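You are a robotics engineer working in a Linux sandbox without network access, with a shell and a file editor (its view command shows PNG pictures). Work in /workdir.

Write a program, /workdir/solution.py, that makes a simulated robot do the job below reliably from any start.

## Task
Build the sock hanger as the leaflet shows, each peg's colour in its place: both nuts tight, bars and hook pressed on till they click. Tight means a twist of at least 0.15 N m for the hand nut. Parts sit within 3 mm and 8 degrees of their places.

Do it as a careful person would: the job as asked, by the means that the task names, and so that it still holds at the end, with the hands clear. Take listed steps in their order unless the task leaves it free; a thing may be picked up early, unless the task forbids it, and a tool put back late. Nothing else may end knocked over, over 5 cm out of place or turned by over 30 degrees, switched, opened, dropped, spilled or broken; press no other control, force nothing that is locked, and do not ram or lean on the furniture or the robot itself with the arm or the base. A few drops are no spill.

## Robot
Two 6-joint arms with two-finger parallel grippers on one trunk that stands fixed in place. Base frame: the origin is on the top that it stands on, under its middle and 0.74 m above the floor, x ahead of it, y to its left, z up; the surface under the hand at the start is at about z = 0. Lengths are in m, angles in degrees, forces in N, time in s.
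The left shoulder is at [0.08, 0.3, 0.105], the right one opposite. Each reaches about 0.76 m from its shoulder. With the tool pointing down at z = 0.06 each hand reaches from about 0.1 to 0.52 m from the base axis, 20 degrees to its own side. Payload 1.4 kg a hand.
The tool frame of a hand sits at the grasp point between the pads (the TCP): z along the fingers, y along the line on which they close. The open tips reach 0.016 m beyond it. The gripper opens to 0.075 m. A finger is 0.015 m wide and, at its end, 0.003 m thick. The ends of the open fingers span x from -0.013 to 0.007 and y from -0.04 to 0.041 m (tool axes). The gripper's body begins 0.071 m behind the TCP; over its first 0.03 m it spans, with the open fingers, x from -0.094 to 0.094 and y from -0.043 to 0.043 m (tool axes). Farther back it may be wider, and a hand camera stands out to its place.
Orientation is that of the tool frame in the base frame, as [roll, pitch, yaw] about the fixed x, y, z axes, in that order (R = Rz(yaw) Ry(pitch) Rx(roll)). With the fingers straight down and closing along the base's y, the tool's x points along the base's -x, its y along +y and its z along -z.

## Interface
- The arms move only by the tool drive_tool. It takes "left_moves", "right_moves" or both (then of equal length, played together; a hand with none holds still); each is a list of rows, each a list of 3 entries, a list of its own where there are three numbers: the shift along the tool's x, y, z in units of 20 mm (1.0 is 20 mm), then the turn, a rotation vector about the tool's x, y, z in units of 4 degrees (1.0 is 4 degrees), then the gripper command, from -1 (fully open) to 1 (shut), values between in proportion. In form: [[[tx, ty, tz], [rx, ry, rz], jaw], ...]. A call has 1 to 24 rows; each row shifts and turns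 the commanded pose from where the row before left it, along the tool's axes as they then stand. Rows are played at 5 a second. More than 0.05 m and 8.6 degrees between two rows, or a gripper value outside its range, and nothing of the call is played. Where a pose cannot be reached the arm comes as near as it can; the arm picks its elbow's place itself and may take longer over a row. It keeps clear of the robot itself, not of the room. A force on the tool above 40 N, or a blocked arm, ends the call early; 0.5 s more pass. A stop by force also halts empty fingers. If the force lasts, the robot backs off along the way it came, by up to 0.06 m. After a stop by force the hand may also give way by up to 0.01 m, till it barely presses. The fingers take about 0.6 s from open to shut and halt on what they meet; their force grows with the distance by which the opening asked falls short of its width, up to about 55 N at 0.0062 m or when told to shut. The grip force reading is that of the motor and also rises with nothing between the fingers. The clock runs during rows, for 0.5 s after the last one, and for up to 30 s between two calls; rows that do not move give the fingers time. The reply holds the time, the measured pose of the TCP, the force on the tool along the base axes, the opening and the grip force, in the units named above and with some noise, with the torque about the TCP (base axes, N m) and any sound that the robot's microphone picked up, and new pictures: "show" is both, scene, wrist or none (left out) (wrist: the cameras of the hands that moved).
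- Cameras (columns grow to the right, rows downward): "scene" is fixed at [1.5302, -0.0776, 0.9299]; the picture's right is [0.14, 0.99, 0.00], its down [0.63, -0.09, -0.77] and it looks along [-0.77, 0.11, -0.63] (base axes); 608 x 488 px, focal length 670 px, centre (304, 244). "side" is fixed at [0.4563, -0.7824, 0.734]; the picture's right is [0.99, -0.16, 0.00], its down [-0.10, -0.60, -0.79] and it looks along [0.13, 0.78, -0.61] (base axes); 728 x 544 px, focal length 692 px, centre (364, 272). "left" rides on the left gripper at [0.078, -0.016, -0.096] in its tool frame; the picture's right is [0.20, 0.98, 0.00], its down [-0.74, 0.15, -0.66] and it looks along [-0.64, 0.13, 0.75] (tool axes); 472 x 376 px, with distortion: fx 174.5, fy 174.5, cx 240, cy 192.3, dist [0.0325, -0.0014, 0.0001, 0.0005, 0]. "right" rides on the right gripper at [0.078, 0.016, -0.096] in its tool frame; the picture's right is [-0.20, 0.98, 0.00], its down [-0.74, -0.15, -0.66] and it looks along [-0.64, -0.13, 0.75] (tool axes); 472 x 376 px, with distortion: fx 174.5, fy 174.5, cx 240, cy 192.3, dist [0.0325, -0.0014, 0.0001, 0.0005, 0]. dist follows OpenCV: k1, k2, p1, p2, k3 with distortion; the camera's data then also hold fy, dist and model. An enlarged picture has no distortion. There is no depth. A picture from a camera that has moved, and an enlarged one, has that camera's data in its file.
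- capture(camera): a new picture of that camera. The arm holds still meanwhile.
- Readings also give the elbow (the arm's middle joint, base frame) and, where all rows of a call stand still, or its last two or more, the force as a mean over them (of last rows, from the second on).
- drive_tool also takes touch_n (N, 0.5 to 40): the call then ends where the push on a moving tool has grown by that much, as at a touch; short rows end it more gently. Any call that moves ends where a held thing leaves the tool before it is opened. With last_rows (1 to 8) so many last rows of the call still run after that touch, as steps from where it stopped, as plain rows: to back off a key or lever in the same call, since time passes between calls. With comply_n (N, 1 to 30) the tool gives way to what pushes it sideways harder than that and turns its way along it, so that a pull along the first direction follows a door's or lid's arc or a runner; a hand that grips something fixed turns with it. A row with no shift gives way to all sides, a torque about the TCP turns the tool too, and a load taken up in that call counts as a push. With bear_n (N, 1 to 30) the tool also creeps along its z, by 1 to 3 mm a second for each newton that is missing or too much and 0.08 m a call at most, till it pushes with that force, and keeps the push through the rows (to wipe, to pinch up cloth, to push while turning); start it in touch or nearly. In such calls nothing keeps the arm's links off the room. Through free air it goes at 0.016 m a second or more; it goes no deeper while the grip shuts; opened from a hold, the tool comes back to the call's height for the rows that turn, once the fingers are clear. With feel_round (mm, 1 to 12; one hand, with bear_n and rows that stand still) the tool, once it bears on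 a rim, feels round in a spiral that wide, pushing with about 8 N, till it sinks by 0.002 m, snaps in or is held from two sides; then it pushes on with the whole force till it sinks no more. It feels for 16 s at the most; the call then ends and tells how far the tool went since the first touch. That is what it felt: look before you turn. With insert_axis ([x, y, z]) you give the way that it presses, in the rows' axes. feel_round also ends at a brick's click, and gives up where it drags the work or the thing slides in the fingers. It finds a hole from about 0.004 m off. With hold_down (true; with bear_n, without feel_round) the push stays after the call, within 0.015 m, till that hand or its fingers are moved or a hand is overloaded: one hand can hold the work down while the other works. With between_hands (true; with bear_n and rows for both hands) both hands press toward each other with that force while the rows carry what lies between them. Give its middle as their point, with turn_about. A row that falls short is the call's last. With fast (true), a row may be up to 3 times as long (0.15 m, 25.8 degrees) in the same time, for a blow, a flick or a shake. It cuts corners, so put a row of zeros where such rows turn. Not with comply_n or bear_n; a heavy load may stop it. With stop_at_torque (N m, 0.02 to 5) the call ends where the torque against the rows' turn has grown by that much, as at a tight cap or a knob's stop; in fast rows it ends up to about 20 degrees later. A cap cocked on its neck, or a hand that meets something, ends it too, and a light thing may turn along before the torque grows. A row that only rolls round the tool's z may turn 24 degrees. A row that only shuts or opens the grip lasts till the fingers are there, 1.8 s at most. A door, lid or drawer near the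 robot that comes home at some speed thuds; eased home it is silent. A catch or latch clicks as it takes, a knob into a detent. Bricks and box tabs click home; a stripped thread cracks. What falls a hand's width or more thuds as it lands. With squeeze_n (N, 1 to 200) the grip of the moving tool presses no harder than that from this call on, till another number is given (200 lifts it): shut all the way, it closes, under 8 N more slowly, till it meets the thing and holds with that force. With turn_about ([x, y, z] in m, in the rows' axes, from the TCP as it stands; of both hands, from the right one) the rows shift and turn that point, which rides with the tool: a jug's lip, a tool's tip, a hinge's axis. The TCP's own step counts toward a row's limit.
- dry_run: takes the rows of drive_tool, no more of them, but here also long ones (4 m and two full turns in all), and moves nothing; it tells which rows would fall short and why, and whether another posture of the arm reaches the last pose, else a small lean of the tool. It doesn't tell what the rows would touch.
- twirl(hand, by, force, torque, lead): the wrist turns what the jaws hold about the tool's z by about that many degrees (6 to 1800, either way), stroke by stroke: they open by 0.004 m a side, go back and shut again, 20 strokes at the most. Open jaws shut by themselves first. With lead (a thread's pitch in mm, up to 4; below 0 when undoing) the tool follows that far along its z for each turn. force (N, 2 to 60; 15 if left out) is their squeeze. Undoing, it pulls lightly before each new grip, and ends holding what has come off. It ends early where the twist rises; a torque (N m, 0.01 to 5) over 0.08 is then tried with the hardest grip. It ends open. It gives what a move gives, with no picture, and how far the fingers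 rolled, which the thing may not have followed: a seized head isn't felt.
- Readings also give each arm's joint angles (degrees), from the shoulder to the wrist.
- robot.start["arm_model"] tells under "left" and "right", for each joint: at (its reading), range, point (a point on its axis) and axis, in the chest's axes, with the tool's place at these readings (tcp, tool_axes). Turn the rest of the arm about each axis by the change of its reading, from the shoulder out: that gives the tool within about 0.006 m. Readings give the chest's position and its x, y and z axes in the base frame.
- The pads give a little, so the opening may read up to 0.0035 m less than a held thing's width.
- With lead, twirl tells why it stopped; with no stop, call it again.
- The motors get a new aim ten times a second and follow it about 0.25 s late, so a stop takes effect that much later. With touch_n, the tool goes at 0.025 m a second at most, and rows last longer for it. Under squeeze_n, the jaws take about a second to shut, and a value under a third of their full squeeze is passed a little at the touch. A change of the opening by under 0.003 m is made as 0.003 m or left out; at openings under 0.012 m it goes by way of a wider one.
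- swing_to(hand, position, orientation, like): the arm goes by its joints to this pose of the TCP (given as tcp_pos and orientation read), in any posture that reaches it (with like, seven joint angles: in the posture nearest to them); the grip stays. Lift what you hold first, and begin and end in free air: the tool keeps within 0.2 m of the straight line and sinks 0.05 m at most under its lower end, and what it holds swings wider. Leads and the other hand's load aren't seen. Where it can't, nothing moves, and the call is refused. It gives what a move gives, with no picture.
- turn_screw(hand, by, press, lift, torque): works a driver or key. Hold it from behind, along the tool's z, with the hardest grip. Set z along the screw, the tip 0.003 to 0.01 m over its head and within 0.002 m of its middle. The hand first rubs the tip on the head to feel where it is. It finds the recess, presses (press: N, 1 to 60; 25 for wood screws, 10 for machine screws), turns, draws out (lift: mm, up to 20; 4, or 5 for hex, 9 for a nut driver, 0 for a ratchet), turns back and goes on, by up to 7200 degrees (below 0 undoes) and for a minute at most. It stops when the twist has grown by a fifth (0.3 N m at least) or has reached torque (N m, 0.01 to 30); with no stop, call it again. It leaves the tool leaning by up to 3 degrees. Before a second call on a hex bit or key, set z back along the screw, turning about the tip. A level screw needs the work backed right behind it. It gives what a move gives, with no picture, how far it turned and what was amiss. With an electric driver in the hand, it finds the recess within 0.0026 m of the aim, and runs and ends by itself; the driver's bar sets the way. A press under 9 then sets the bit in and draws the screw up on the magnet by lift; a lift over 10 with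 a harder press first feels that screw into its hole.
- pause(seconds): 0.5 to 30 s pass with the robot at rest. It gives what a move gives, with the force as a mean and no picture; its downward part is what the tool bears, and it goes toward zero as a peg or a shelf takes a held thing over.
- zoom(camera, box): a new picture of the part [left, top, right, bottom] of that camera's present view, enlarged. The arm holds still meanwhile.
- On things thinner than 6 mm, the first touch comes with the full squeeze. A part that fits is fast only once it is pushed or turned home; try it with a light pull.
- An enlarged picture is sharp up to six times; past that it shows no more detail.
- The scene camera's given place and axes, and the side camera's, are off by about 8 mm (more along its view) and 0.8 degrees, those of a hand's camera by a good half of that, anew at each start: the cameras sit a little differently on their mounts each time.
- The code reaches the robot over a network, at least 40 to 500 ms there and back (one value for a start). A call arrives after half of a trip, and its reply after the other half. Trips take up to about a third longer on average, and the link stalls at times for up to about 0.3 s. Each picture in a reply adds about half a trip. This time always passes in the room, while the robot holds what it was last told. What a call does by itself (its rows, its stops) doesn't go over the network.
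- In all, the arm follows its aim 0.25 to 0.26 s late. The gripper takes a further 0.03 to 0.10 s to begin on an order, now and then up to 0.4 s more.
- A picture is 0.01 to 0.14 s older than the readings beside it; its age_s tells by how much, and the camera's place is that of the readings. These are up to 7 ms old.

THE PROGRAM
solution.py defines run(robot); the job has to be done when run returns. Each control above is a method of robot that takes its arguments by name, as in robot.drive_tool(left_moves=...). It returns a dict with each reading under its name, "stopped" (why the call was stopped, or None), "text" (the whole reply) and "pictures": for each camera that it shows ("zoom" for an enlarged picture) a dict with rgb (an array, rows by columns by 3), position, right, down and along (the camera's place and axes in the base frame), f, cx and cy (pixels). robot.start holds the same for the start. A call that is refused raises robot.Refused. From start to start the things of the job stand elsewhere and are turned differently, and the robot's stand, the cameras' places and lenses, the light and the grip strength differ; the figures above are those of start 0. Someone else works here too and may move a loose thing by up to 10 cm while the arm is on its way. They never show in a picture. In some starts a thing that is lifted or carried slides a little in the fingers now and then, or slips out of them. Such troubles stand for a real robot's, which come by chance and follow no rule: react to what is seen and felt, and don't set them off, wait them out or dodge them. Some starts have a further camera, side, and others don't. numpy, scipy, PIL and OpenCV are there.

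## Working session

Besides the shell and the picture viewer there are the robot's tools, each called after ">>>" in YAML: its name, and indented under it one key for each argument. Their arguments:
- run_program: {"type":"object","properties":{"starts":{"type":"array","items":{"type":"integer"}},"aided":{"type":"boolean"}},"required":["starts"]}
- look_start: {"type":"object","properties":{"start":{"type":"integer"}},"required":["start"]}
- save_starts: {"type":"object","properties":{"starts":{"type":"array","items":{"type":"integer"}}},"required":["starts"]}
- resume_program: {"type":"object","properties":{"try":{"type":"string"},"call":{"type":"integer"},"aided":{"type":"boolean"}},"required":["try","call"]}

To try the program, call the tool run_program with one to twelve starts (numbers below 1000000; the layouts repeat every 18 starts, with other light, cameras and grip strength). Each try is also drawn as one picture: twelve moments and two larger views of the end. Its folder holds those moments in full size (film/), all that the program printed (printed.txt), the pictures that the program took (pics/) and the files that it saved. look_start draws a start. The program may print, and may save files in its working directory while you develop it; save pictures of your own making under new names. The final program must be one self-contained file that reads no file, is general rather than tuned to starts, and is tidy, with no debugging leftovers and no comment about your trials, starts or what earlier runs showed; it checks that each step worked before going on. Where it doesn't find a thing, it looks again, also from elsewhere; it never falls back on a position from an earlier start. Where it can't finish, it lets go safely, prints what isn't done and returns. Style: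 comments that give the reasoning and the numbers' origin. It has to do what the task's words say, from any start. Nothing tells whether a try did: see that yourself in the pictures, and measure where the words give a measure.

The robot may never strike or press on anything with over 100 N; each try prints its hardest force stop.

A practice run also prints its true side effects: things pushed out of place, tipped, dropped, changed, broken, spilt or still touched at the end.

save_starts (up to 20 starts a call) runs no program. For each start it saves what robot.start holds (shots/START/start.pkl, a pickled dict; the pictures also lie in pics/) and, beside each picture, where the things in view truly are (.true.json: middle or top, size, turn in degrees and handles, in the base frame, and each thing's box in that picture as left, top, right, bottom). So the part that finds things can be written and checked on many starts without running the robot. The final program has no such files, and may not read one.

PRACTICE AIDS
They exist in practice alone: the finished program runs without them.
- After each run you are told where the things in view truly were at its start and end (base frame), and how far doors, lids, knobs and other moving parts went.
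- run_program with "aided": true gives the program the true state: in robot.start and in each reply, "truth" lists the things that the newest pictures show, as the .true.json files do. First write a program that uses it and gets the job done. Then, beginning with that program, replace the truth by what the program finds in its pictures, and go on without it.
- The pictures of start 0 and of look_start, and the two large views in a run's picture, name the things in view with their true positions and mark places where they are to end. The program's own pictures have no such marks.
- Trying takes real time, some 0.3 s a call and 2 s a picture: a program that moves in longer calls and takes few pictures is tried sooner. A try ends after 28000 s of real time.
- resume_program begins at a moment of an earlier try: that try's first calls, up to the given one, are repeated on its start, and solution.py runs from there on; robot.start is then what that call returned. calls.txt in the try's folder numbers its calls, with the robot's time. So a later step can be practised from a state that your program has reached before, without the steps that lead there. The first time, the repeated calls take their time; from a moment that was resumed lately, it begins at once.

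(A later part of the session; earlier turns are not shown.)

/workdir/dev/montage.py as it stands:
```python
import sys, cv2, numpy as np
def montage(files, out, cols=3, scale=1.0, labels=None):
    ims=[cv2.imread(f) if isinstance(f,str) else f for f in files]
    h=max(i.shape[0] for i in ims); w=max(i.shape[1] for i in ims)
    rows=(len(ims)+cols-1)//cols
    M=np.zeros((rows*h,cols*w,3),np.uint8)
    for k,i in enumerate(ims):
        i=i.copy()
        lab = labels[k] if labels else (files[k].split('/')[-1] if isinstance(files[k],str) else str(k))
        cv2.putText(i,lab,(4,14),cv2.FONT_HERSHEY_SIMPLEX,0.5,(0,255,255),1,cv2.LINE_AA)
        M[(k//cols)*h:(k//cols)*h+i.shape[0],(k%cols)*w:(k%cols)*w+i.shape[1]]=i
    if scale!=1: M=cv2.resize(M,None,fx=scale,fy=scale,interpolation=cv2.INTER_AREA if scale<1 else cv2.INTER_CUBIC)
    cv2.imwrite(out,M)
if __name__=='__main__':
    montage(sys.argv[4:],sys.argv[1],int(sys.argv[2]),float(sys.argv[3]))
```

>>> run_program:
  starts: [12,13,14,15,16,17,18,22,25,28,29,593456]

```text
start 12: the program ran to its end; ended at 1481 s after 1035 calls; force stops 0; side effects: none; picture: runs/060_start12/film.png
truly, at the start (base frame, m): hanging peg middle [0.387, 0.187, 0.055], turned 135.0 degrees; hanging peg middle [0.29, 0.089, 0.055], turned 135.0 degrees; hanging peg middle [0.324, 0.185, 0.055], turned 135.0 degrees; hanging peg middle [0.42, 0.219, 0.055], turned 135.0 degrees; hanging peg middle [0.322, 0.122, 0.055], turned 135.0 degrees; hanging peg middle [0.356, 0.218, 0.055], turned 135.0 degrees; hanging peg middle [0.259, 0.12, 0.055], turned 135.0 degrees; hanging peg middle [0.355, 0.154, 0.055], turned 135.0 degrees; hanging peg middle [0.389, 0.25, 0.055], turned 135.0 degrees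; hanging peg middle [0.291, 0.153, 0.055], turned 135.0 degrees; hanger post middle [0.318, 0.269, 0.038], turned -135.0 degrees; cross bar middle [0.761, -0.252, 0.027], turned 135.0 degrees; cross bar middle [0.732, -0.223, 0.027], turned 135.0 degrees; cross bar middle [0.703, -0.194, 0.027], turned 135.0 degrees; cross bar middle [0.674, -0.165, 0.027], turned 135.0 degrees; hand nut middle [0.608, 0.042, 0.019], turned 135.0 degrees
truly, at the end (base frame, m): hanging peg middle [0.478, 0.146, 0.081], turned 134.0 degrees; hanging peg middle [0.549, -0.161, 0.081], turned 133.0 degrees; hanging peg middle [0.667, -0.048, 0.081], turned 134.0 degrees; hanging peg middle [0.36, 0.03, 0.081], turned 134.0 degrees; hanging peg middle [0.517, 0.106, 0.081], turned 134.0 degrees; hanging peg middle [0.628, -0.008, 0.081], turned 134.0 degrees; hanging peg middle [0.51, -0.123, 0.081], turned 134.0 degrees; hanging peg middle [0.399, -0.008, 0.081], turned 134.0 degrees; hanging peg middle [0.395, 0.113, 0.067], turned 134.0 degrees; hanging peg middle [0.632, -0.13, 0.067], turned 134.0 degrees; hanger post middle [0.514, -0.008, 0.117], turned 134.0 degrees; cross bar middle [0.608, -0.105, 0.095], turned 134.0 degrees; cross bar middle [0.569, -0.065, 0.095], turned 134.0 degrees; cross bar middle [0.457, 0.049, 0.095], turned 134.0 degrees; cross bar middle [0.419, 0.088, 0.095], turned 134.0 degrees; hand nut middle [0.54, -0.035, 0.106], turned 149.0 degrees
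[1035 1480s] checkpoint end
[1035 1480s] cpu 2

start 13: the program ran to its end; ended at 1705 s after 1066 calls; force stops 0; side effects: none; picture: runs/060_start13/film.png
truly, at the start (base frame, m): hanging peg middle [0.387, 0.187, 0.055], turned 135.0 degrees; hanging peg middle [0.29, 0.089, 0.055], turned 135.0 degrees; hanging peg middle [0.324, 0.185, 0.055], turned 135.0 degrees; hanging peg middle [0.42, 0.219, 0.055], turned 135.0 degrees; hanging peg middle [0.322, 0.122, 0.055], turned 135.0 degrees; hanging peg middle [0.356, 0.218, 0.055], turned 135.0 degrees; hanging peg middle [0.259, 0.12, 0.055], turned 135.0 degrees; hanging peg middle [0.355, 0.154, 0.055], turned 135.0 degrees; hanging peg middle [0.389, 0.25, 0.055], turned 135.0 degrees; hanging peg middle [0.291, 0.153, 0.055], turned 135.0 degrees; hanger post middle [0.318, 0.269, 0.038], turned -135.0 degrees; cross bar middle [0.761, -0.252, 0.027], turned 135.0 degrees; cross bar middle [0.732, -0.223, 0.027], turned 135.0 degrees; cross bar middle [0.703, -0.194, 0.027], turned 135.0 degrees; cross bar middle [0.674, -0.165, 0.027], turned 135.0 degrees; hand nut middle [0.608, 0.042, 0.019], turned 135.0 degrees
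truly, at the end (base frame, m): hanging peg middle [0.478, 0.145, 0.081], turned 135.0 degrees; hanging peg middle [0.548, -0.164, 0.081], turned 134.0 degrees; hanging peg middle [0.667, -0.05, 0.081], turned 134.0 degrees; hanging peg middle [0.361, 0.029, 0.081], turned 135.0 degrees; hanging peg middle [0.51, -0.125, 0.081], turned 134.0 degrees; hanging peg middle [0.398, -0.009, 0.081], turned 134.0 degrees; hanging peg middle [0.628, -0.01, 0.081], turned 135.0 degrees; hanging peg middle [0.517, 0.104, 0.081], turned 134.0 degrees; hanging peg middle [0.395, 0.113, 0.067], turned 135.0 degrees; hanging peg middle [0.632, -0.132, 0.067], turned 134.0 degrees; hanger post middle [0.513, -0.009, 0.117], turned -46.0 degrees; cross bar middle [0.607, -0.106, 0.095], turned 134.0 degrees; cross bar middle [0.569, -0.067, 0.095], turned 134.0 degrees; cross bar middle [0.457, 0.048, 0.095], turned 134.0 degrees; cross bar middle [0.419, 0.087, 0.095], turned 135.0 degrees; hand nut middle [0.54, -0.037, 0.106], turned -148.0 degrees
Trying again, as the nut is not where it was.
[1066 1704s] checkpoint end
[1066 1704s] cpu 1

start 14: the program ran to its end; ended at 1481 s after 985 calls; force stops 0; side effects: none; picture: runs/060_start14/film.png
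truly, at the start (base frame, m): hanging peg middle [0.388, 0.186, 0.055], turned 135.0 degrees; hanging peg middle [0.29, 0.089, 0.055], turned 135.0 degrees; hanging peg middle [0.324, 0.185, 0.055], turned 135.0 degrees; hanging peg middle [0.42, 0.219, 0.055], turned 135.0 degrees; hanging peg middle [0.323, 0.121, 0.055], turned 135.0 degrees; hanging peg middle [0.357, 0.217, 0.055], turned 135.0 degrees; hanging peg middle [0.259, 0.12, 0.055], turned 135.0 degrees; hanging peg middle [0.355, 0.154, 0.055], turned 135.0 degrees; hanging peg middle [0.389, 0.25, 0.055], turned 135.0 degrees; hanging peg middle [0.292, 0.152, 0.055], turned 135.0 degrees; hanger post middle [0.318, 0.269, 0.038], turned -135.0 degrees; cross bar middle [0.761, -0.252, 0.027], turned 135.0 degrees; cross bar middle [0.732, -0.223, 0.027], turned 135.0 degrees; cross bar middle [0.703, -0.194, 0.027], turned 135.0 degrees; cross bar middle [0.674, -0.165, 0.027], turned 135.0 degrees; hand nut middle [0.608, 0.042, 0.019], turned 135.0 degrees
truly, at the end (base frame, m): hanging peg middle [0.36, 0.031, 0.081], turned 134.0 degrees; hanging peg middle [0.547, -0.161, 0.081], turned 133.0 degrees; hanging peg middle [0.667, -0.049, 0.081], turned 133.0 degrees; hanging peg middle [0.478, 0.146, 0.081], turned 134.0 degrees; hanging peg middle [0.398, -0.008, 0.081], turned 134.0 degrees; hanging peg middle [0.628, -0.009, 0.081], turned 134.0 degrees; hanging peg middle [0.509, -0.123, 0.081], turned 134.0 degrees; hanging peg middle [0.516, 0.106, 0.081], turned 134.0 degrees; hanging peg middle [0.395, 0.113, 0.067], turned 134.0 degrees; hanging peg middle [0.631, -0.13, 0.067], turned 135.0 degrees; hanger post middle [0.513, -0.008, 0.117], turned 134.0 degrees; cross bar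 middle [0.607, -0.105, 0.095], turned 133.0 degrees; cross bar middle [0.568, -0.066, 0.095], turned 134.0 degrees; cross bar middle [0.457, 0.049, 0.095], turned 134.0 degrees; cross bar middle [0.418, 0.088, 0.095], turned 134.0 degrees; hand nut middle [0.486, 0.019, 0.106], turned 118.0 degrees
[985 1481s] checkpoint end
[985 1481s] cpu 1

start 15: the program ran to its end; ended at 1671 s after 1125 calls; force stops 0; side effects: none; picture: runs/060_start15/film.png
truly, at the start (base frame, m): hanging peg middle [0.387, 0.187, 0.055], turned 135.0 degrees; hanging peg middle [0.29, 0.089, 0.055], turned 135.0 degrees; hanging peg middle [0.324, 0.185, 0.055], turned 135.0 degrees; hanging peg middle [0.42, 0.219, 0.055], turned 135.0 degrees; hanging peg middle [0.322, 0.122, 0.055], turned 135.0 degrees; hanging peg middle [0.356, 0.218, 0.055], turned 135.0 degrees; hanging peg middle [0.259, 0.12, 0.055], turned 135.0 degrees; hanging peg middle [0.355, 0.154, 0.055], turned 135.0 degrees; hanging peg middle [0.389, 0.25, 0.055], turned 135.0 degrees; hanging peg middle [0.291, 0.153, 0.055], turned 135.0 degrees; hanger post middle [0.318, 0.269, 0.038], turned -135.0 degrees; cross bar middle [0.761, -0.252, 0.027], turned 135.0 degrees; cross bar middle [0.732, -0.223, 0.027], turned 135.0 degrees; cross bar middle [0.703, -0.194, 0.027], turned 135.0 degrees; cross bar middle [0.674, -0.165, 0.027], turned 135.0 degrees; hand nut middle [0.608, 0.042, 0.019], turned 135.0 degrees
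truly, at the end (base frame, m): hanging peg middle [0.479, 0.146, 0.081], turned 134.0 degrees; hanging peg middle [0.547, -0.162, 0.081], turned 134.0 degrees; hanging peg middle [0.666, -0.049, 0.081], turned 133.0 degrees; hanging peg middle [0.36, 0.032, 0.081], turned 134.0 degrees; hanging peg middle [0.509, -0.123, 0.081], turned 133.0 degrees; hanging peg middle [0.398, -0.007, 0.081], turned 133.0 degrees; hanging peg middle [0.628, -0.01, 0.081], turned 133.0 degrees; hanging peg middle [0.518, 0.106, 0.081], turned 133.0 degrees; hanging peg middle [0.395, 0.114, 0.067], turned 134.0 degrees; hanging peg middle [0.631, -0.131, 0.067], turned 133.0 degrees; hanger post middle [0.513, -0.008, 0.117], turned 134.0 degrees; cross bar middle [0.606, -0.106, 0.095], turned 133.0 degrees; cross bar middle [0.568, -0.066, 0.095], turned 133.0 degrees; cross bar middle [0.457, 0.049, 0.095], turned 133.0 degrees; cross bar middle [0.419, 0.089, 0.095], turned 134.0 degrees; hand nut middle [0.539, -0.036, 0.106], turned 143.0 degrees
Trying again, as the nut is not seen in the hand.
Trying again, as the nut is not seen in the hand.
Trying again, as the jaws did not close on the yellow peg.
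[1125 1671s] checkpoint end
[1125 1671s] cpu 2

start 16: the program ran to its end; ended at 1702 s after 1202 calls; force stops 1, the hardest at 40 N; side effects: none; picture: runs/060_start16/film.png
truly, at the start (base frame, m): hanging peg middle [0.387, 0.187, 0.055], turned 135.0 degrees; hanging peg middle [0.29, 0.089, 0.055], turned 135.0 degrees; hanging peg middle [0.324, 0.185, 0.055], turned 135.0 degrees; hanging peg middle [0.42, 0.219, 0.055], turned 135.0 degrees; hanging peg middle [0.322, 0.122, 0.055], turned 135.0 degrees; hanging peg middle [0.356, 0.218, 0.055], turned 135.0 degrees; hanging peg middle [0.259, 0.12, 0.055], turned 135.0 degrees; hanging peg middle [0.355, 0.154, 0.055], turned 135.0 degrees; hanging peg middle [0.389, 0.25, 0.055], turned 135.0 degrees; hanging peg middle [0.291, 0.153, 0.055], turned 135.0 degrees; hanger post middle [0.318, 0.269, 0.038], turned -135.0 degrees; cross bar middle [0.761, -0.252, 0.027], turned 135.0 degrees; cross bar middle [0.732, -0.223, 0.027], turned 135.0 degrees; cross bar middle [0.703, -0.194, 0.027], turned 135.0 degrees; cross bar middle [0.674, -0.165, 0.027], turned 135.0 degrees; hand nut middle [0.608, 0.042, 0.019], turned 135.0 degrees
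truly, at the end (base frame, m): hanging peg middle [0.477, 0.148, 0.081], turned 135.0 degrees; hanging peg middle [0.55, -0.16, 0.081], turned 134.0 degrees; hanging peg middle [0.668, -0.045, 0.081], turned 134.0 degrees; hanging peg middle [0.361, 0.031, 0.081], turned 135.0 degrees; hanging peg middle [0.512, -0.121, 0.081], turned 134.0 degrees; hanging peg middle [0.399, -0.007, 0.081], turned 134.0 degrees; hanging peg middle [0.629, -0.006, 0.081], turned 135.0 degrees; hanging peg middle [0.517, 0.108, 0.081], turned 135.0 degrees; hanging peg middle [0.394, 0.114, 0.067], turned 134.0 degrees; hanging peg middle [0.634, -0.127, 0.067], turned 135.0 degrees; hanger post middle [0.514, -0.005, 0.117], turned 135.0 degrees; cross bar middle [0.609, -0.102, 0.095], turned 134.0 degrees; cross bar middle [0.57, -0.063, 0.095], turned 135.0 degrees; cross bar middle [0.458, 0.051, 0.095], turned 134.0 degrees; cross bar middle [0.419, 0.09, 0.095], turned 135.0 degrees; hand nut middle [0.487, 0.021, 0.106], turned 136.0 degrees
Trying again, as the blue peg is not seen in the hand.
Trying again, as the yellow peg is not seen in the hand.
Trying again, as the yellow peg is not seen in the hand.
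Trying again, as no free way for the left arm.
[1202 1702s] checkpoint end
[1202 1702s] cpu 1

start 17: the program ran to its end; ended at 1667 s after 1067 calls; force stops 0; side effects: none; picture: runs/060_start17/film.png
truly, at the start (base frame, m): hanging peg middle [0.387, 0.187, 0.055], turned 135.0 degrees; hanging peg middle [0.29, 0.089, 0.055], turned 135.0 degrees; hanging peg middle [0.324, 0.185, 0.055], turned 135.0 degrees; hanging peg middle [0.42, 0.219, 0.055], turned 135.0 degrees; hanging peg middle [0.322, 0.122, 0.055], turned 135.0 degrees; hanging peg middle [0.356, 0.218, 0.055], turned 135.0 degrees; hanging peg middle [0.259, 0.12, 0.055], turned 135.0 degrees; hanging peg middle [0.355, 0.154, 0.055], turned 135.0 degrees; hanging peg middle [0.389, 0.25, 0.055], turned 135.0 degrees; hanging peg middle [0.291, 0.153, 0.055], turned 135.0 degrees; hanger post middle [0.318, 0.269, 0.038], turned -135.0 degrees; cross bar middle [0.761, -0.252, 0.027], turned 135.0 degrees; cross bar middle [0.732, -0.223, 0.027], turned 135.0 degrees; cross bar middle [0.703, -0.194, 0.027], turned 135.0 degrees; cross bar middle [0.674, -0.165, 0.027], turned 135.0 degrees; hand nut middle [0.608, 0.042, 0.019], turned 135.0 degrees
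truly, at the end (base frame, m): hanging peg middle [0.478, 0.146, 0.081], turned 134.0 degrees; hanging peg middle [0.55, -0.161, 0.081], turned 134.0 degrees; hanging peg middle [0.668, -0.046, 0.081], turned 134.0 degrees; hanging peg middle [0.36, 0.031, 0.081], turned 134.0 degrees; hanging peg middle [0.512, -0.122, 0.081], turned 134.0 degrees; hanging peg middle [0.398, -0.007, 0.081], turned 134.0 degrees; hanging peg middle [0.628, -0.007, 0.081], turned 134.0 degrees; hanging peg middle [0.517, 0.106, 0.081], turned 134.0 degrees; hanging peg middle [0.394, 0.114, 0.067], turned 135.0 degrees; hanging peg middle [0.633, -0.129, 0.067], turned 135.0 degrees; hanger post middle [0.513, -0.008, 0.117], turned 135.0 degrees; cross bar middle [0.609, -0.103, 0.095], turned 134.0 degrees; cross bar middle [0.57, -0.064, 0.095], turned 135.0 degrees; cross bar middle [0.458, 0.05, 0.095], turned 134.0 degrees; cross bar middle [0.419, 0.089, 0.095], turned 134.0 degrees; hand nut middle [0.54, -0.034, 0.106], turned 163.0 degrees
Trying again, as the nut is not where it was.
Trying again, as the nut is not where it was.
[1067 1666s] checkpoint end
[1067 1666s] cpu 1

start 18: the program ran to its end; ended at 1582 s after 1051 calls; force stops 0; side effects: none; picture: runs/060_start18/film.png
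truly, at the start (base frame, m): hanging peg middle [0.387, 0.187, 0.055], turned 135.0 degrees; hanging peg middle [0.29, 0.089, 0.055], turned 135.0 degrees; hanging peg middle [0.324, 0.185, 0.055], turned 135.0 degrees; hanging peg middle [0.42, 0.219, 0.055], turned 135.0 degrees; hanging peg middle [0.322, 0.122, 0.055], turned 135.0 degrees; hanging peg middle [0.356, 0.218, 0.055], turned 135.0 degrees; hanging peg middle [0.259, 0.12, 0.055], turned 135.0 degrees; hanging peg middle [0.355, 0.154, 0.055], turned 135.0 degrees; hanging peg middle [0.389, 0.25, 0.055], turned 135.0 degrees; hanging peg middle [0.291, 0.153, 0.055], turned 135.0 degrees; hanger post middle [0.318, 0.269, 0.038], turned -135.0 degrees; cross bar middle [0.761, -0.252, 0.027], turned 135.0 degrees; cross bar middle [0.732, -0.223, 0.027], turned 135.0 degrees; cross bar middle [0.703, -0.194, 0.027], turned 135.0 degrees; cross bar middle [0.674, -0.165, 0.027], turned 135.0 degrees; hand nut middle [0.608, 0.042, 0.019], turned 135.0 degrees
truly, at the end (base frame, m): hanging peg middle [0.477, 0.145, 0.081], turned 135.0 degrees; hanging peg middle [0.549, -0.163, 0.081], turned 134.0 degrees; hanging peg middle [0.666, -0.048, 0.081], turned 135.0 degrees; hanging peg middle [0.361, 0.029, 0.081], turned 135.0 degrees; hanging peg middle [0.511, -0.124, 0.081], turned 134.0 degrees; hanging peg middle [0.398, -0.009, 0.081], turned 134.0 degrees; hanging peg middle [0.628, -0.008, 0.081], turned 134.0 degrees; hanging peg middle [0.516, 0.105, 0.081], turned 134.0 degrees; hanging peg middle [0.395, 0.112, 0.067], turned 135.0 degrees; hanging peg middle [0.633, -0.13, 0.067], turned 135.0 degrees; hanger post middle [0.513, -0.008, 0.117], turned -45.0 degrees; cross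 bar middle [0.608, -0.105, 0.095], turned 135.0 degrees; cross bar middle [0.57, -0.066, 0.095], turned 134.0 degrees; cross bar middle [0.457, 0.048, 0.095], turned 134.0 degrees; cross bar middle [0.419, 0.088, 0.095], turned 135.0 degrees; hand nut middle [0.487, 0.018, 0.106], turned 126.0 degrees
Trying again, as the nut is not where it was.
[1051 1581s] checkpoint end
[1051 1581s] cpu 1

start 22: the program ran to its end; ended at 1728 s after 1057 calls; force stops 0; side effects: none; picture: runs/060_start22/film.png
truly, at the start (base frame, m): hanging peg middle [0.387, 0.187, 0.055], turned 135.0 degrees; hanging peg middle [0.29, 0.089, 0.055], turned 135.0 degrees; hanging peg middle [0.324, 0.185, 0.055], turned 135.0 degrees; hanging peg middle [0.42, 0.219, 0.055], turned 135.0 degrees; hanging peg middle [0.322, 0.122, 0.055], turned 135.0 degrees; hanging peg middle [0.356, 0.218, 0.055], turned 135.0 degrees; hanging peg middle [0.259, 0.12, 0.055], turned 135.0 degrees; hanging peg middle [0.355, 0.154, 0.055], turned 135.0 degrees; hanging peg middle [0.389, 0.25, 0.055], turned 135.0 degrees; hanging peg middle [0.291, 0.153, 0.055], turned 135.0 degrees; hanger post middle [0.318, 0.269, 0.038], turned -135.0 degrees; cross bar middle [0.761, -0.252, 0.027], turned 135.0 degrees; cross bar middle [0.732, -0.223, 0.027], turned 135.0 degrees; cross bar middle [0.703, -0.194, 0.027], turned 135.0 degrees; cross bar middle [0.674, -0.165, 0.027], turned 135.0 degrees; hand nut middle [0.608, 0.042, 0.019], turned 135.0 degrees
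truly, at the end (base frame, m): hanging peg middle [0.477, 0.146, 0.081], turned 135.0 degrees; hanging peg middle [0.548, -0.163, 0.081], turned 134.0 degrees; hanging peg middle [0.666, -0.048, 0.081], turned 134.0 degrees; hanging peg middle [0.361, 0.029, 0.081], turned 135.0 degrees; hanging peg middle [0.399, -0.009, 0.081], turned 135.0 degrees; hanging peg middle [0.628, -0.009, 0.081], turned 134.0 degrees; hanging peg middle [0.511, -0.124, 0.081], turned 134.0 degrees; hanging peg middle [0.516, 0.106, 0.081], turned 135.0 degrees; hanging peg middle [0.394, 0.112, 0.067], turned 134.0 degrees; hanging peg middle [0.632, -0.131, 0.067], turned 135.0 degrees; hanger post middle [0.513, -0.009, 0.117], turned 135.0 degrees; cross bar middle [0.607, -0.105, 0.095], turned 134.0 degrees; cross bar middle [0.569, -0.066, 0.095], turned 134.0 degrees; cross bar middle [0.457, 0.048, 0.095], turned 135.0 degrees; cross bar middle [0.419, 0.088, 0.095], turned 135.0 degrees; hand nut middle [0.486, 0.018, 0.106], turned 125.0 degrees
Trying again, as the nut is not where it was.
[1057 1727s] checkpoint end
[1057 1727s] cpu 1

start 25: the program ran to its end; ended at 1465 s after 1038 calls; force stops 0; side effects: none; picture: runs/060_start25/film.png
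truly, at the start (base frame, m): hanging peg middle [0.387, 0.187, 0.055], turned 135.0 degrees; hanging peg middle [0.29, 0.089, 0.055], turned 135.0 degrees; hanging peg middle [0.324, 0.185, 0.055], turned 135.0 degrees; hanging peg middle [0.42, 0.219, 0.055], turned 135.0 degrees; hanging peg middle [0.322, 0.122, 0.055], turned 135.0 degrees; hanging peg middle [0.356, 0.218, 0.055], turned 135.0 degrees; hanging peg middle [0.259, 0.12, 0.055], turned 135.0 degrees; hanging peg middle [0.355, 0.154, 0.055], turned 135.0 degrees; hanging peg middle [0.389, 0.25, 0.055], turned 135.0 degrees; hanging peg middle [0.291, 0.153, 0.055], turned 135.0 degrees; hanger post middle [0.318, 0.269, 0.038], turned -135.0 degrees; cross bar middle [0.761, -0.252, 0.027], turned 135.0 degrees; cross bar middle [0.732, -0.223, 0.027], turned 135.0 degrees; cross bar middle [0.703, -0.194, 0.027], turned 135.0 degrees; cross bar middle [0.674, -0.165, 0.027], turned 135.0 degrees; hand nut middle [0.608, 0.042, 0.019], turned 135.0 degrees
truly, at the end (base frame, m): hanging peg middle [0.476, 0.146, 0.081], turned 134.0 degrees; hanging peg middle [0.547, -0.162, 0.081], turned 134.0 degrees; hanging peg middle [0.665, -0.048, 0.081], turned 133.0 degrees; hanging peg middle [0.359, 0.031, 0.081], turned 135.0 degrees; hanging peg middle [0.397, -0.008, 0.081], turned 134.0 degrees; hanging peg middle [0.627, -0.009, 0.081], turned 134.0 degrees; hanging peg middle [0.509, -0.123, 0.081], turned 134.0 degrees; hanging peg middle [0.515, 0.106, 0.081], turned 134.0 degrees; hanging peg middle [0.393, 0.113, 0.067], turned 134.0 degrees; hanging peg middle [0.63, -0.13, 0.067], turned 134.0 degrees; hanger post middle [0.512, -0.008, 0.117], turned 135.0 degrees; cross bar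 middle [0.606, -0.105, 0.095], turned 134.0 degrees; cross bar middle [0.568, -0.065, 0.095], turned 134.0 degrees; cross bar middle [0.456, 0.049, 0.095], turned 134.0 degrees; cross bar middle [0.418, 0.089, 0.095], turned 134.0 degrees; hand nut middle [0.539, -0.035, 0.106], turned 60.0 degrees
[1038 1464s] checkpoint end
[1038 1464s] cpu 1

start 28: the program ran to its end; ended at 1630 s after 1125 calls; force stops 0; side effects: none; picture: runs/060_start28/film.png
truly, at the start (base frame, m): hanging peg middle [0.387, 0.187, 0.055], turned 135.0 degrees; hanging peg middle [0.29, 0.089, 0.055], turned 135.0 degrees; hanging peg middle [0.324, 0.185, 0.055], turned 135.0 degrees; hanging peg middle [0.42, 0.219, 0.055], turned 135.0 degrees; hanging peg middle [0.322, 0.122, 0.055], turned 135.0 degrees; hanging peg middle [0.356, 0.218, 0.055], turned 135.0 degrees; hanging peg middle [0.259, 0.12, 0.055], turned 135.0 degrees; hanging peg middle [0.355, 0.154, 0.055], turned 135.0 degrees; hanging peg middle [0.389, 0.25, 0.055], turned 135.0 degrees; hanging peg middle [0.291, 0.153, 0.055], turned 135.0 degrees; hanger post middle [0.318, 0.269, 0.038], turned -135.0 degrees; cross bar middle [0.761, -0.252, 0.027], turned 135.0 degrees; cross bar middle [0.732, -0.223, 0.027], turned 135.0 degrees; cross bar middle [0.703, -0.194, 0.027], turned 135.0 degrees; cross bar middle [0.674, -0.165, 0.027], turned 135.0 degrees; hand nut middle [0.608, 0.042, 0.019], turned 135.0 degrees
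truly, at the end (base frame, m): hanging peg middle [0.469, 0.141, 0.081], turned 136.0 degrees; hanging peg middle [0.549, -0.165, 0.081], turned 136.0 degrees; hanging peg middle [0.663, -0.047, 0.081], turned 136.0 degrees; hanging peg middle [0.356, 0.023, 0.081], turned 136.0 degrees; hanging peg middle [0.51, -0.126, 0.081], turned 136.0 degrees; hanging peg middle [0.395, -0.015, 0.081], turned 136.0 degrees; hanging peg middle [0.623, -0.009, 0.081], turned 136.0 degrees; hanging peg middle [0.509, 0.102, 0.081], turned 136.0 degrees; hanging peg middle [0.387, 0.106, 0.067], turned 135.0 degrees; hanging peg middle [0.631, -0.13, 0.067], turned 136.0 degrees; hanger post middle [0.509, -0.012, 0.117], turned 136.0 degrees; cross bar middle [0.606, -0.106, 0.095], turned 136.0 degrees; cross bar middle [0.567, -0.068, 0.095], turned 136.0 degrees; cross bar middle [0.452, 0.044, 0.095], turned 136.0 degrees; cross bar middle [0.412, 0.082, 0.095], turned 136.0 degrees; hand nut middle [0.537, -0.038, 0.106], turned 64.0 degrees
Trying again, as the jaws did not close on the yellow peg.
Trying again, as the red peg sticks in its slot.
Trying again, as the leaflet is not seen in the hand.
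Trying again, as the leaflet is not where it was.
Trying again, as the leaflet is not where it was.
Trying again, as the leaflet is not where it was.
Trying again, as the leaflet is not where it was.
Trying again, as the leaflet is not where it was.
Trying again, as the leaflet is not where it was.
Trying again, as the leaflet is not seen in the hand.
[1124 1620s] fit 1064 0.42/69 BAD[0.42] leaflet:31.5,0.9(0.42/69) cpu0.0
[1124 1620s] leaflet 0.55

start 29: the program ran to its end; ended at 1884 s after 1148 calls; force stops 0; side effects: none; picture: runs/060_start29/film.png
truly, at the start (base frame, m): hanging peg middle [0.388, 0.187, 0.055], turned 135.0 degrees; hanging peg middle [0.29, 0.089, 0.055], turned 135.0 degrees; hanging peg middle [0.324, 0.185, 0.055], turned 135.0 degrees; hanging peg middle [0.42, 0.219, 0.055], turned 135.0 degrees; hanging peg middle [0.322, 0.122, 0.055], turned 135.0 degrees; hanging peg middle [0.356, 0.218, 0.055], turned 135.0 degrees; hanging peg middle [0.259, 0.12, 0.055], turned 135.0 degrees; hanging peg middle [0.355, 0.154, 0.055], turned 135.0 degrees; hanging peg middle [0.389, 0.25, 0.055], turned 135.0 degrees; hanging peg middle [0.291, 0.153, 0.055], turned 135.0 degrees; hanger post middle [0.318, 0.269, 0.038], turned -135.0 degrees; cross bar middle [0.761, -0.252, 0.027], turned 135.0 degrees; cross bar middle [0.732, -0.223, 0.027], turned 135.0 degrees; cross bar middle [0.703, -0.194, 0.027], turned 135.0 degrees; cross bar middle [0.674, -0.165, 0.027], turned 135.0 degrees; hand nut middle [0.608, 0.042, 0.019], turned 135.0 degrees
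truly, at the end (base frame, m): hanging peg middle [0.478, 0.145, 0.081], turned 134.0 degrees; hanging peg middle [0.544, -0.163, 0.081], turned 133.0 degrees; hanging peg middle [0.663, -0.05, 0.081], turned 134.0 degrees; hanging peg middle [0.358, 0.033, 0.081], turned 134.0 degrees; hanging peg middle [0.506, -0.123, 0.081], turned 133.0 degrees; hanging peg middle [0.396, -0.007, 0.081], turned 133.0 degrees; hanging peg middle [0.626, -0.011, 0.081], turned 133.0 degrees; hanging peg middle [0.516, 0.105, 0.081], turned 133.0 degrees; hanging peg middle [0.393, 0.115, 0.067], turned 134.0 degrees; hanging peg middle [0.627, -0.132, 0.067], turned 134.0 degrees; hanger post middle [0.511, -0.008, 0.117], turned 134.0 degrees; cross bar middle [0.604, -0.107, 0.095], turned 133.0 degrees; cross bar middle [0.566, -0.067, 0.095], turned 133.0 degrees; cross bar middle [0.455, 0.049, 0.095], turned 133.0 degrees; cross bar middle [0.418, 0.089, 0.095], turned 133.0 degrees; hand nut middle [0.484, 0.019, 0.106], turned 110.0 degrees
Trying again, as the bar is not seen in the hand.
Trying again, as the bar is not seen in the hand.
Trying again, as the bar is not seen in the hand.
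[1148 1883s] checkpoint end
[1148 1883s] cpu 1

start 593456: the program ran to its end; ended at 205 s after 52 calls; force stops 0; side effects: none; picture: runs/060_start593456/film.png
truly, at the start (base frame, m): hanging peg middle [0.388, 0.186, 0.055], turned 135.0 degrees; hanging peg middle [0.29, 0.089, 0.055], turned 135.0 degrees; hanging peg middle [0.324, 0.185, 0.055], turned 135.0 degrees; hanging peg middle [0.42, 0.219, 0.055], turned 135.0 degrees; hanging peg middle [0.323, 0.121, 0.055], turned 135.0 degrees; hanging peg middle [0.357, 0.217, 0.055], turned 135.0 degrees; hanging peg middle [0.259, 0.12, 0.055], turned 135.0 degrees; hanging peg middle [0.355, 0.154, 0.055], turned 135.0 degrees; hanging peg middle [0.389, 0.25, 0.055], turned 135.0 degrees; hanging peg middle [0.292, 0.152, 0.055], turned 135.0 degrees; hanger post middle [0.318, 0.269, 0.038], turned -135.0 degrees; cross bar middle [0.761, -0.252, 0.027], turned 135.0 degrees; cross bar middle [0.732, -0.223, 0.027], turned 135.0 degrees; cross bar middle [0.703, -0.194, 0.027], turned 135.0 degrees; cross bar middle [0.674, -0.165, 0.027], turned 135.0 degrees; hand nut middle [0.608, 0.042, 0.019], turned 135.0 degrees
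truly, at the end (base frame, m): hanging peg middle [0.388, 0.186, 0.055], turned 135.0 degrees; hanging peg middle [0.29, 0.089, 0.055], turned 135.0 degrees; hanging peg middle [0.324, 0.185, 0.055], turned 135.0 degrees; hanging peg middle [0.42, 0.219, 0.055], turned 135.0 degrees; hanging peg middle [0.323, 0.121, 0.055], turned 135.0 degrees; hanging peg middle [0.357, 0.217, 0.055], turned 135.0 degrees; hanging peg middle [0.259, 0.12, 0.055], turned 135.0 degrees; hanging peg middle [0.355, 0.154, 0.055], turned 135.0 degrees; hanging peg middle [0.389, 0.25, 0.055], turned 135.0 degrees; hanging peg middle [0.292, 0.152, 0.055], turned 135.0 degrees; hanger post middle [0.318, 0.269, 0.038], turned -135.0 degrees; cross bar middle [0.761, -0.252, 0.027], turned 135.0 degrees; cross bar middle [0.732, -0.223, 0.027], turned 135.0 degrees; cross bar middle [0.703, -0.194, 0.027], turned 135.0 degrees; cross bar middle [0.674, -0.165, 0.027], turned 135.0 degrees; hand nut middle [0.608, 0.042, 0.019], turned 135.0 degrees
Trying again, as out of the left arm's reach.
Trying again, as no free way for the left arm.
Trying again, as no free way for the left arm.
Trying again, as no free way for the left arm.
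Trying again, as no free way for the left arm.
Trying again, as no free way for the left arm.
Trying again, as no free way for the left arm.
[52 76s] noroute [ -6. -25.  75.  76.   0.   0.] {}
[52 76s] route cpu 9.4
```

```bash
cd /workdir && ls && ls dev | head -100 && wc -l src/*.py
```

```text
dev
pics
runs
shots
solution.py
src
start0
view
aims.py
an17.py
an5.py
ba.pkl
ba.py
ba0.py
ba2.pkl
ba2.py
bias.py
build.sh
calib.py
calls.py
drift.py
drops.py
e10.py
e11.py
e12.py
e13.py
e14.py
e15.py
e16.py
e17.py
e18.py
e19.py
e2.py
e20.py
e21.py
e22.py
e23.py
e24.py
e25.py
e26.py
e27.py
e28.py
e29.py
e3.py
e30.py
e31.py
e32.py
e33.py
e34.py
e35.py
e4.py
e5.py
e6.py
e7.py
e8.py
e9.py
ed.py
ends.py
env.py
explib.py
far.py
far2.py
feas.py
final_055.py
final_058.py
fing.pkl
fing0.py
fing1.py
flip.py
gapstat.py
gba.py
held.py
hooks.py
jlog.py
kin0.py
leaf.py
leaf2.py
leaf3.py
leaf4.py
leaf5.py
leaflets.pkl
lg.py
lint.py
mock.py
model.py
montage.py
nutmap.py
nutmc.py
nutmc2.py
nutmc3.py
nutmc4.py
off.py
ov.py
pecks.py
pf.py
pk.sh
post1.py
post2.py
post3.py
pp.py
reads.py
refit.py
replay.py
right.py
sim.py
snaps.py
src_038
src_039
   108 src/10_math.py
   137 src/20_shape.py
   345 src/30_vision.py
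    98 src/40_kinematics.py
   132 src/50_things.py
   325 src/60_arm.py
   239 src/70_cell.py
   546 src/75_finding.py
   718 src/80_handling.py
   296 src/85_job.py
  2944 total
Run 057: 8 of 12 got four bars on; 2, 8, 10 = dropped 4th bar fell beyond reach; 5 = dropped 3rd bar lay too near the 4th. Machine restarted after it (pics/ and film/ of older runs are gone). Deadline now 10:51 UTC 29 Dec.
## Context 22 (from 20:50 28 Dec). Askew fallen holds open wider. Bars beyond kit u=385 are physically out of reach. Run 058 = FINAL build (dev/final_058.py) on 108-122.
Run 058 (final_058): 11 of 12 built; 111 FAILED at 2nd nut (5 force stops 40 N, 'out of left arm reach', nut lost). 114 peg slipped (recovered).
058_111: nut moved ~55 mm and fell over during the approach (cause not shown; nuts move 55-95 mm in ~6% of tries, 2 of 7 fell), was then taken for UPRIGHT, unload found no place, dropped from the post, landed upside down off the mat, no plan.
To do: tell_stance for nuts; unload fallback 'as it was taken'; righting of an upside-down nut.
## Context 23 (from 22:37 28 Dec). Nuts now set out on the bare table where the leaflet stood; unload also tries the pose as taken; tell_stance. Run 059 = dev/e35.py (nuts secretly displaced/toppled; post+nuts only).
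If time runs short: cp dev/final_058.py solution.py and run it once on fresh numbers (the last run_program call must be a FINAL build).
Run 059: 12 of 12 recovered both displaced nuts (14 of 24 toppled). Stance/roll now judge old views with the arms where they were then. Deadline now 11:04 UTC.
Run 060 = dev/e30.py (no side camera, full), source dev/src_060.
```

```bash
cd /workdir && cat dev/build.sh && cat dev/tv.sh && cat dev/replay.py && ls -d tries/060* 2>/dev/null || ls
```

```text
#!/bin/bash
# build.sh [experiment.py [checkpoint.pkl]]
cd /workdir
if [ -n "$1" ]; then cat src/*.py dev/hooks.py "$1" > solution.py; else cat src/*.py | grep -v '^\s*say(' > solution.py; fi
if [ -n "$2" ]; then echo "CHECKPOINT='$(base64 -w0 $2)'" >> solution.py; fi
tv () 
{ 
    awk -v a="$2" -v b="$3" '{n=substr($1,2)+0} n>=a&&n<=b' runs/$1/trace.txt | grep -v "  read\|  push\|\] cpu\| locate \|  turn" | awk '{k=$1; if($3=="fit"){if($0~/BAD/&&n[k]++<1)print} else print}' | cut -c1-${4:-190}
}
"""Replays a logged run offline: calls get the logged replies, whatever their arguments."""
import sys,os,glob,json,pickle
os.chdir('/workdir')
exec(compile(''.join(open(f).read() for f in sorted(glob.glob('src/*.py'))+['dev/hooks.py']),'/tmp/all.py','exec'))
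open('/tmp/all.py','w').write(''.join(open(f).read() for f in sorted(glob.glob('src/*.py'))+['dev/hooks.py']))
sys.path.insert(0,'/workdir/dev')
from montage import montage
class End(BaseException): pass
NOSIDE=['046']
def rgb(f): return cv2.imread(f)[:,:,::-1].copy()
class Replay:
    class Refused(Exception): pass
    def __init__(s,d,upto=10**9):
        s.d=d=d if '/' in d else 'runs/'+d; S,s.log,s.fits=pickle.load(open(d+'/log.pkl','rb')); s.i=0; s.upto=upto
        S['pictures']={os.path.basename(f)[4:-4]:dict(json.load(open(f[:-4]+'.json')),rgb=rgb(f)) for f in glob.glob(d+'/pics/000_*.png')}
        if os.path.basename(d)[:3] in NOSIDE: S['pictures'].pop('side',None)
        s.start=S
        fs=sorted(glob.glob(d+'/pics/*_zoom.png'),key=lambda f:int(os.path.basename(f).split('_')[0])); ns=[e[0] for e in s.log if e[1]=='zoom']
        s.files=dict(zip(ns,fs[len(fs)-len(ns):]))
    def seek(s,n): s.i=[e[0] for e in s.log].index(n+1)
    def __getattr__(s,name):
        if name.startswith('__'): raise AttributeError(name)
        def g(**kw):
            if s.i>=len(s.log) or s.log[s.i][0]>s.upto: raise End('end of log')
            n,nm,k,r,note=s.log[s.i]
            if nm!=name or k.get('camera')!=kw.get('camera'): raise End(f'diverged at {n}: logged {nm} {k.get("camera")}, asked {name} {kw.get("camera")}')
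            s.i+=1; r=dict(r)
            if nm=='zoom': r['pictures']={'zoom':dict(r['pictures']['zoom'],rgb=rgb(s.files[n]))}
            return r
        return g
def replay(d,cpname=None,upto=10**9):
    global CHECKPOINT
    LINES.clear(); LOG.clear(); FITS.clear()
    r=Replay(d,upto); rb=Spy(r)
    if cpname:
        CHECKPOINT=base64.b64encode(open(cpname if '/' in cpname else f'{r.d}/cp_{cpname}.pkl','rb').read()); c=restore(rb)
        if rb.n<r.log[-1][0]: r.seek(rb.n)
    else: c=Job(rb); rb.cell=c
    return c
def checkpoint(c,name): pass
def overlay(view,bodies,scene,scale=1,spacing=3):
    im=cv2.resize(view.rgb[:,:,::-1].copy(),None,fx=scale,fy=scale,interpolation=cv2.INTER_CUBIC)
    scene=[b for b in scene if view.shows(b)]
    for b in bodies:
        if not view.shows(b): continue
        o=Outline(view,b,scene,spacing/scale)
        for (u,v),pl in zip(o.start,o.plain):
            im[min(int((v+.5)*scale),im.shape[0]-1),min(int((u+.5)*scale),im.shape[1]-1)]=(0,255,0) if pl else (255,0,255)
    return im
def put(a,q,w=None):
    q=a.joints(q) if np.ndim(q)==2 else q
    a.q=a.reading_for(q); a.q=a.reading_for(q); a.place()
    if w is not None:
        a.width=w
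        for f,s in zip(a.fingers,(-1,1)): f.T=shift(y=s*w/2)
dev
pics
runs
shots
solution.py
src
start0
view
```

```bash
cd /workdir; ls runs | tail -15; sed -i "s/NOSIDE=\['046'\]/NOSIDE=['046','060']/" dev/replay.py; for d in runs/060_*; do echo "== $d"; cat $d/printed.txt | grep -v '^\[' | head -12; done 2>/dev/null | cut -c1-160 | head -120
```

```text
059_start7
059_start8
059_start9
060_start12
060_start13
060_start14
060_start15
060_start16
060_start17
060_start18
060_start22
060_start25
060_start28
060_start29
060_start593456
== runs/060_start12
== runs/060_start13
Trying again, as the nut is not where it was.
== runs/060_start14
== runs/060_start15
Trying again, as the nut is not seen in the hand.
Trying again, as the nut is not seen in the hand.
Trying again, as the jaws did not close on the yellow peg.
== runs/060_start16
Trying again, as the blue peg is not seen in the hand.
Trying again, as the yellow peg is not seen in the hand.
Trying again, as the yellow peg is not seen in the hand.
Trying again, as no free way for the left arm.
== runs/060_start17
Trying again, as the nut is not where it was.
Trying again, as the nut is not where it was.
== runs/060_start18
Trying again, as the nut is not where it was.
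== runs/060_start22
Trying again, as the nut is not where it was.
== runs/060_start25
== runs/060_start28
Trying again, as the jaws did not close on the yellow peg.
Trying again, as the red peg sticks in its slot.
Trying again, as the leaflet is not seen in the hand.
Trying again, as the leaflet is not where it was.
Trying again, as the leaflet is not where it was.
Trying again, as the leaflet is not where it was.
Trying again, as the leaflet is not where it was.
Trying again, as the leaflet is not where it was.
Trying again, as the leaflet is not where it was.
Trying again, as the leaflet is not seen in the hand.
== runs/060_start29
Trying again, as the bar is not seen in the hand.
Trying again, as the bar is not seen in the hand.
Trying again, as the bar is not seen in the hand.
== runs/060_start593456
Trying again, as out of the left arm's reach.
Trying again, as no free way for the left arm.
Trying again, as no free way for the left arm.
Trying again, as no free way for the left arm.
Trying again, as no free way for the left arm.
Trying again, as no free way for the left arm.
Trying again, as no free way for the left arm.
```

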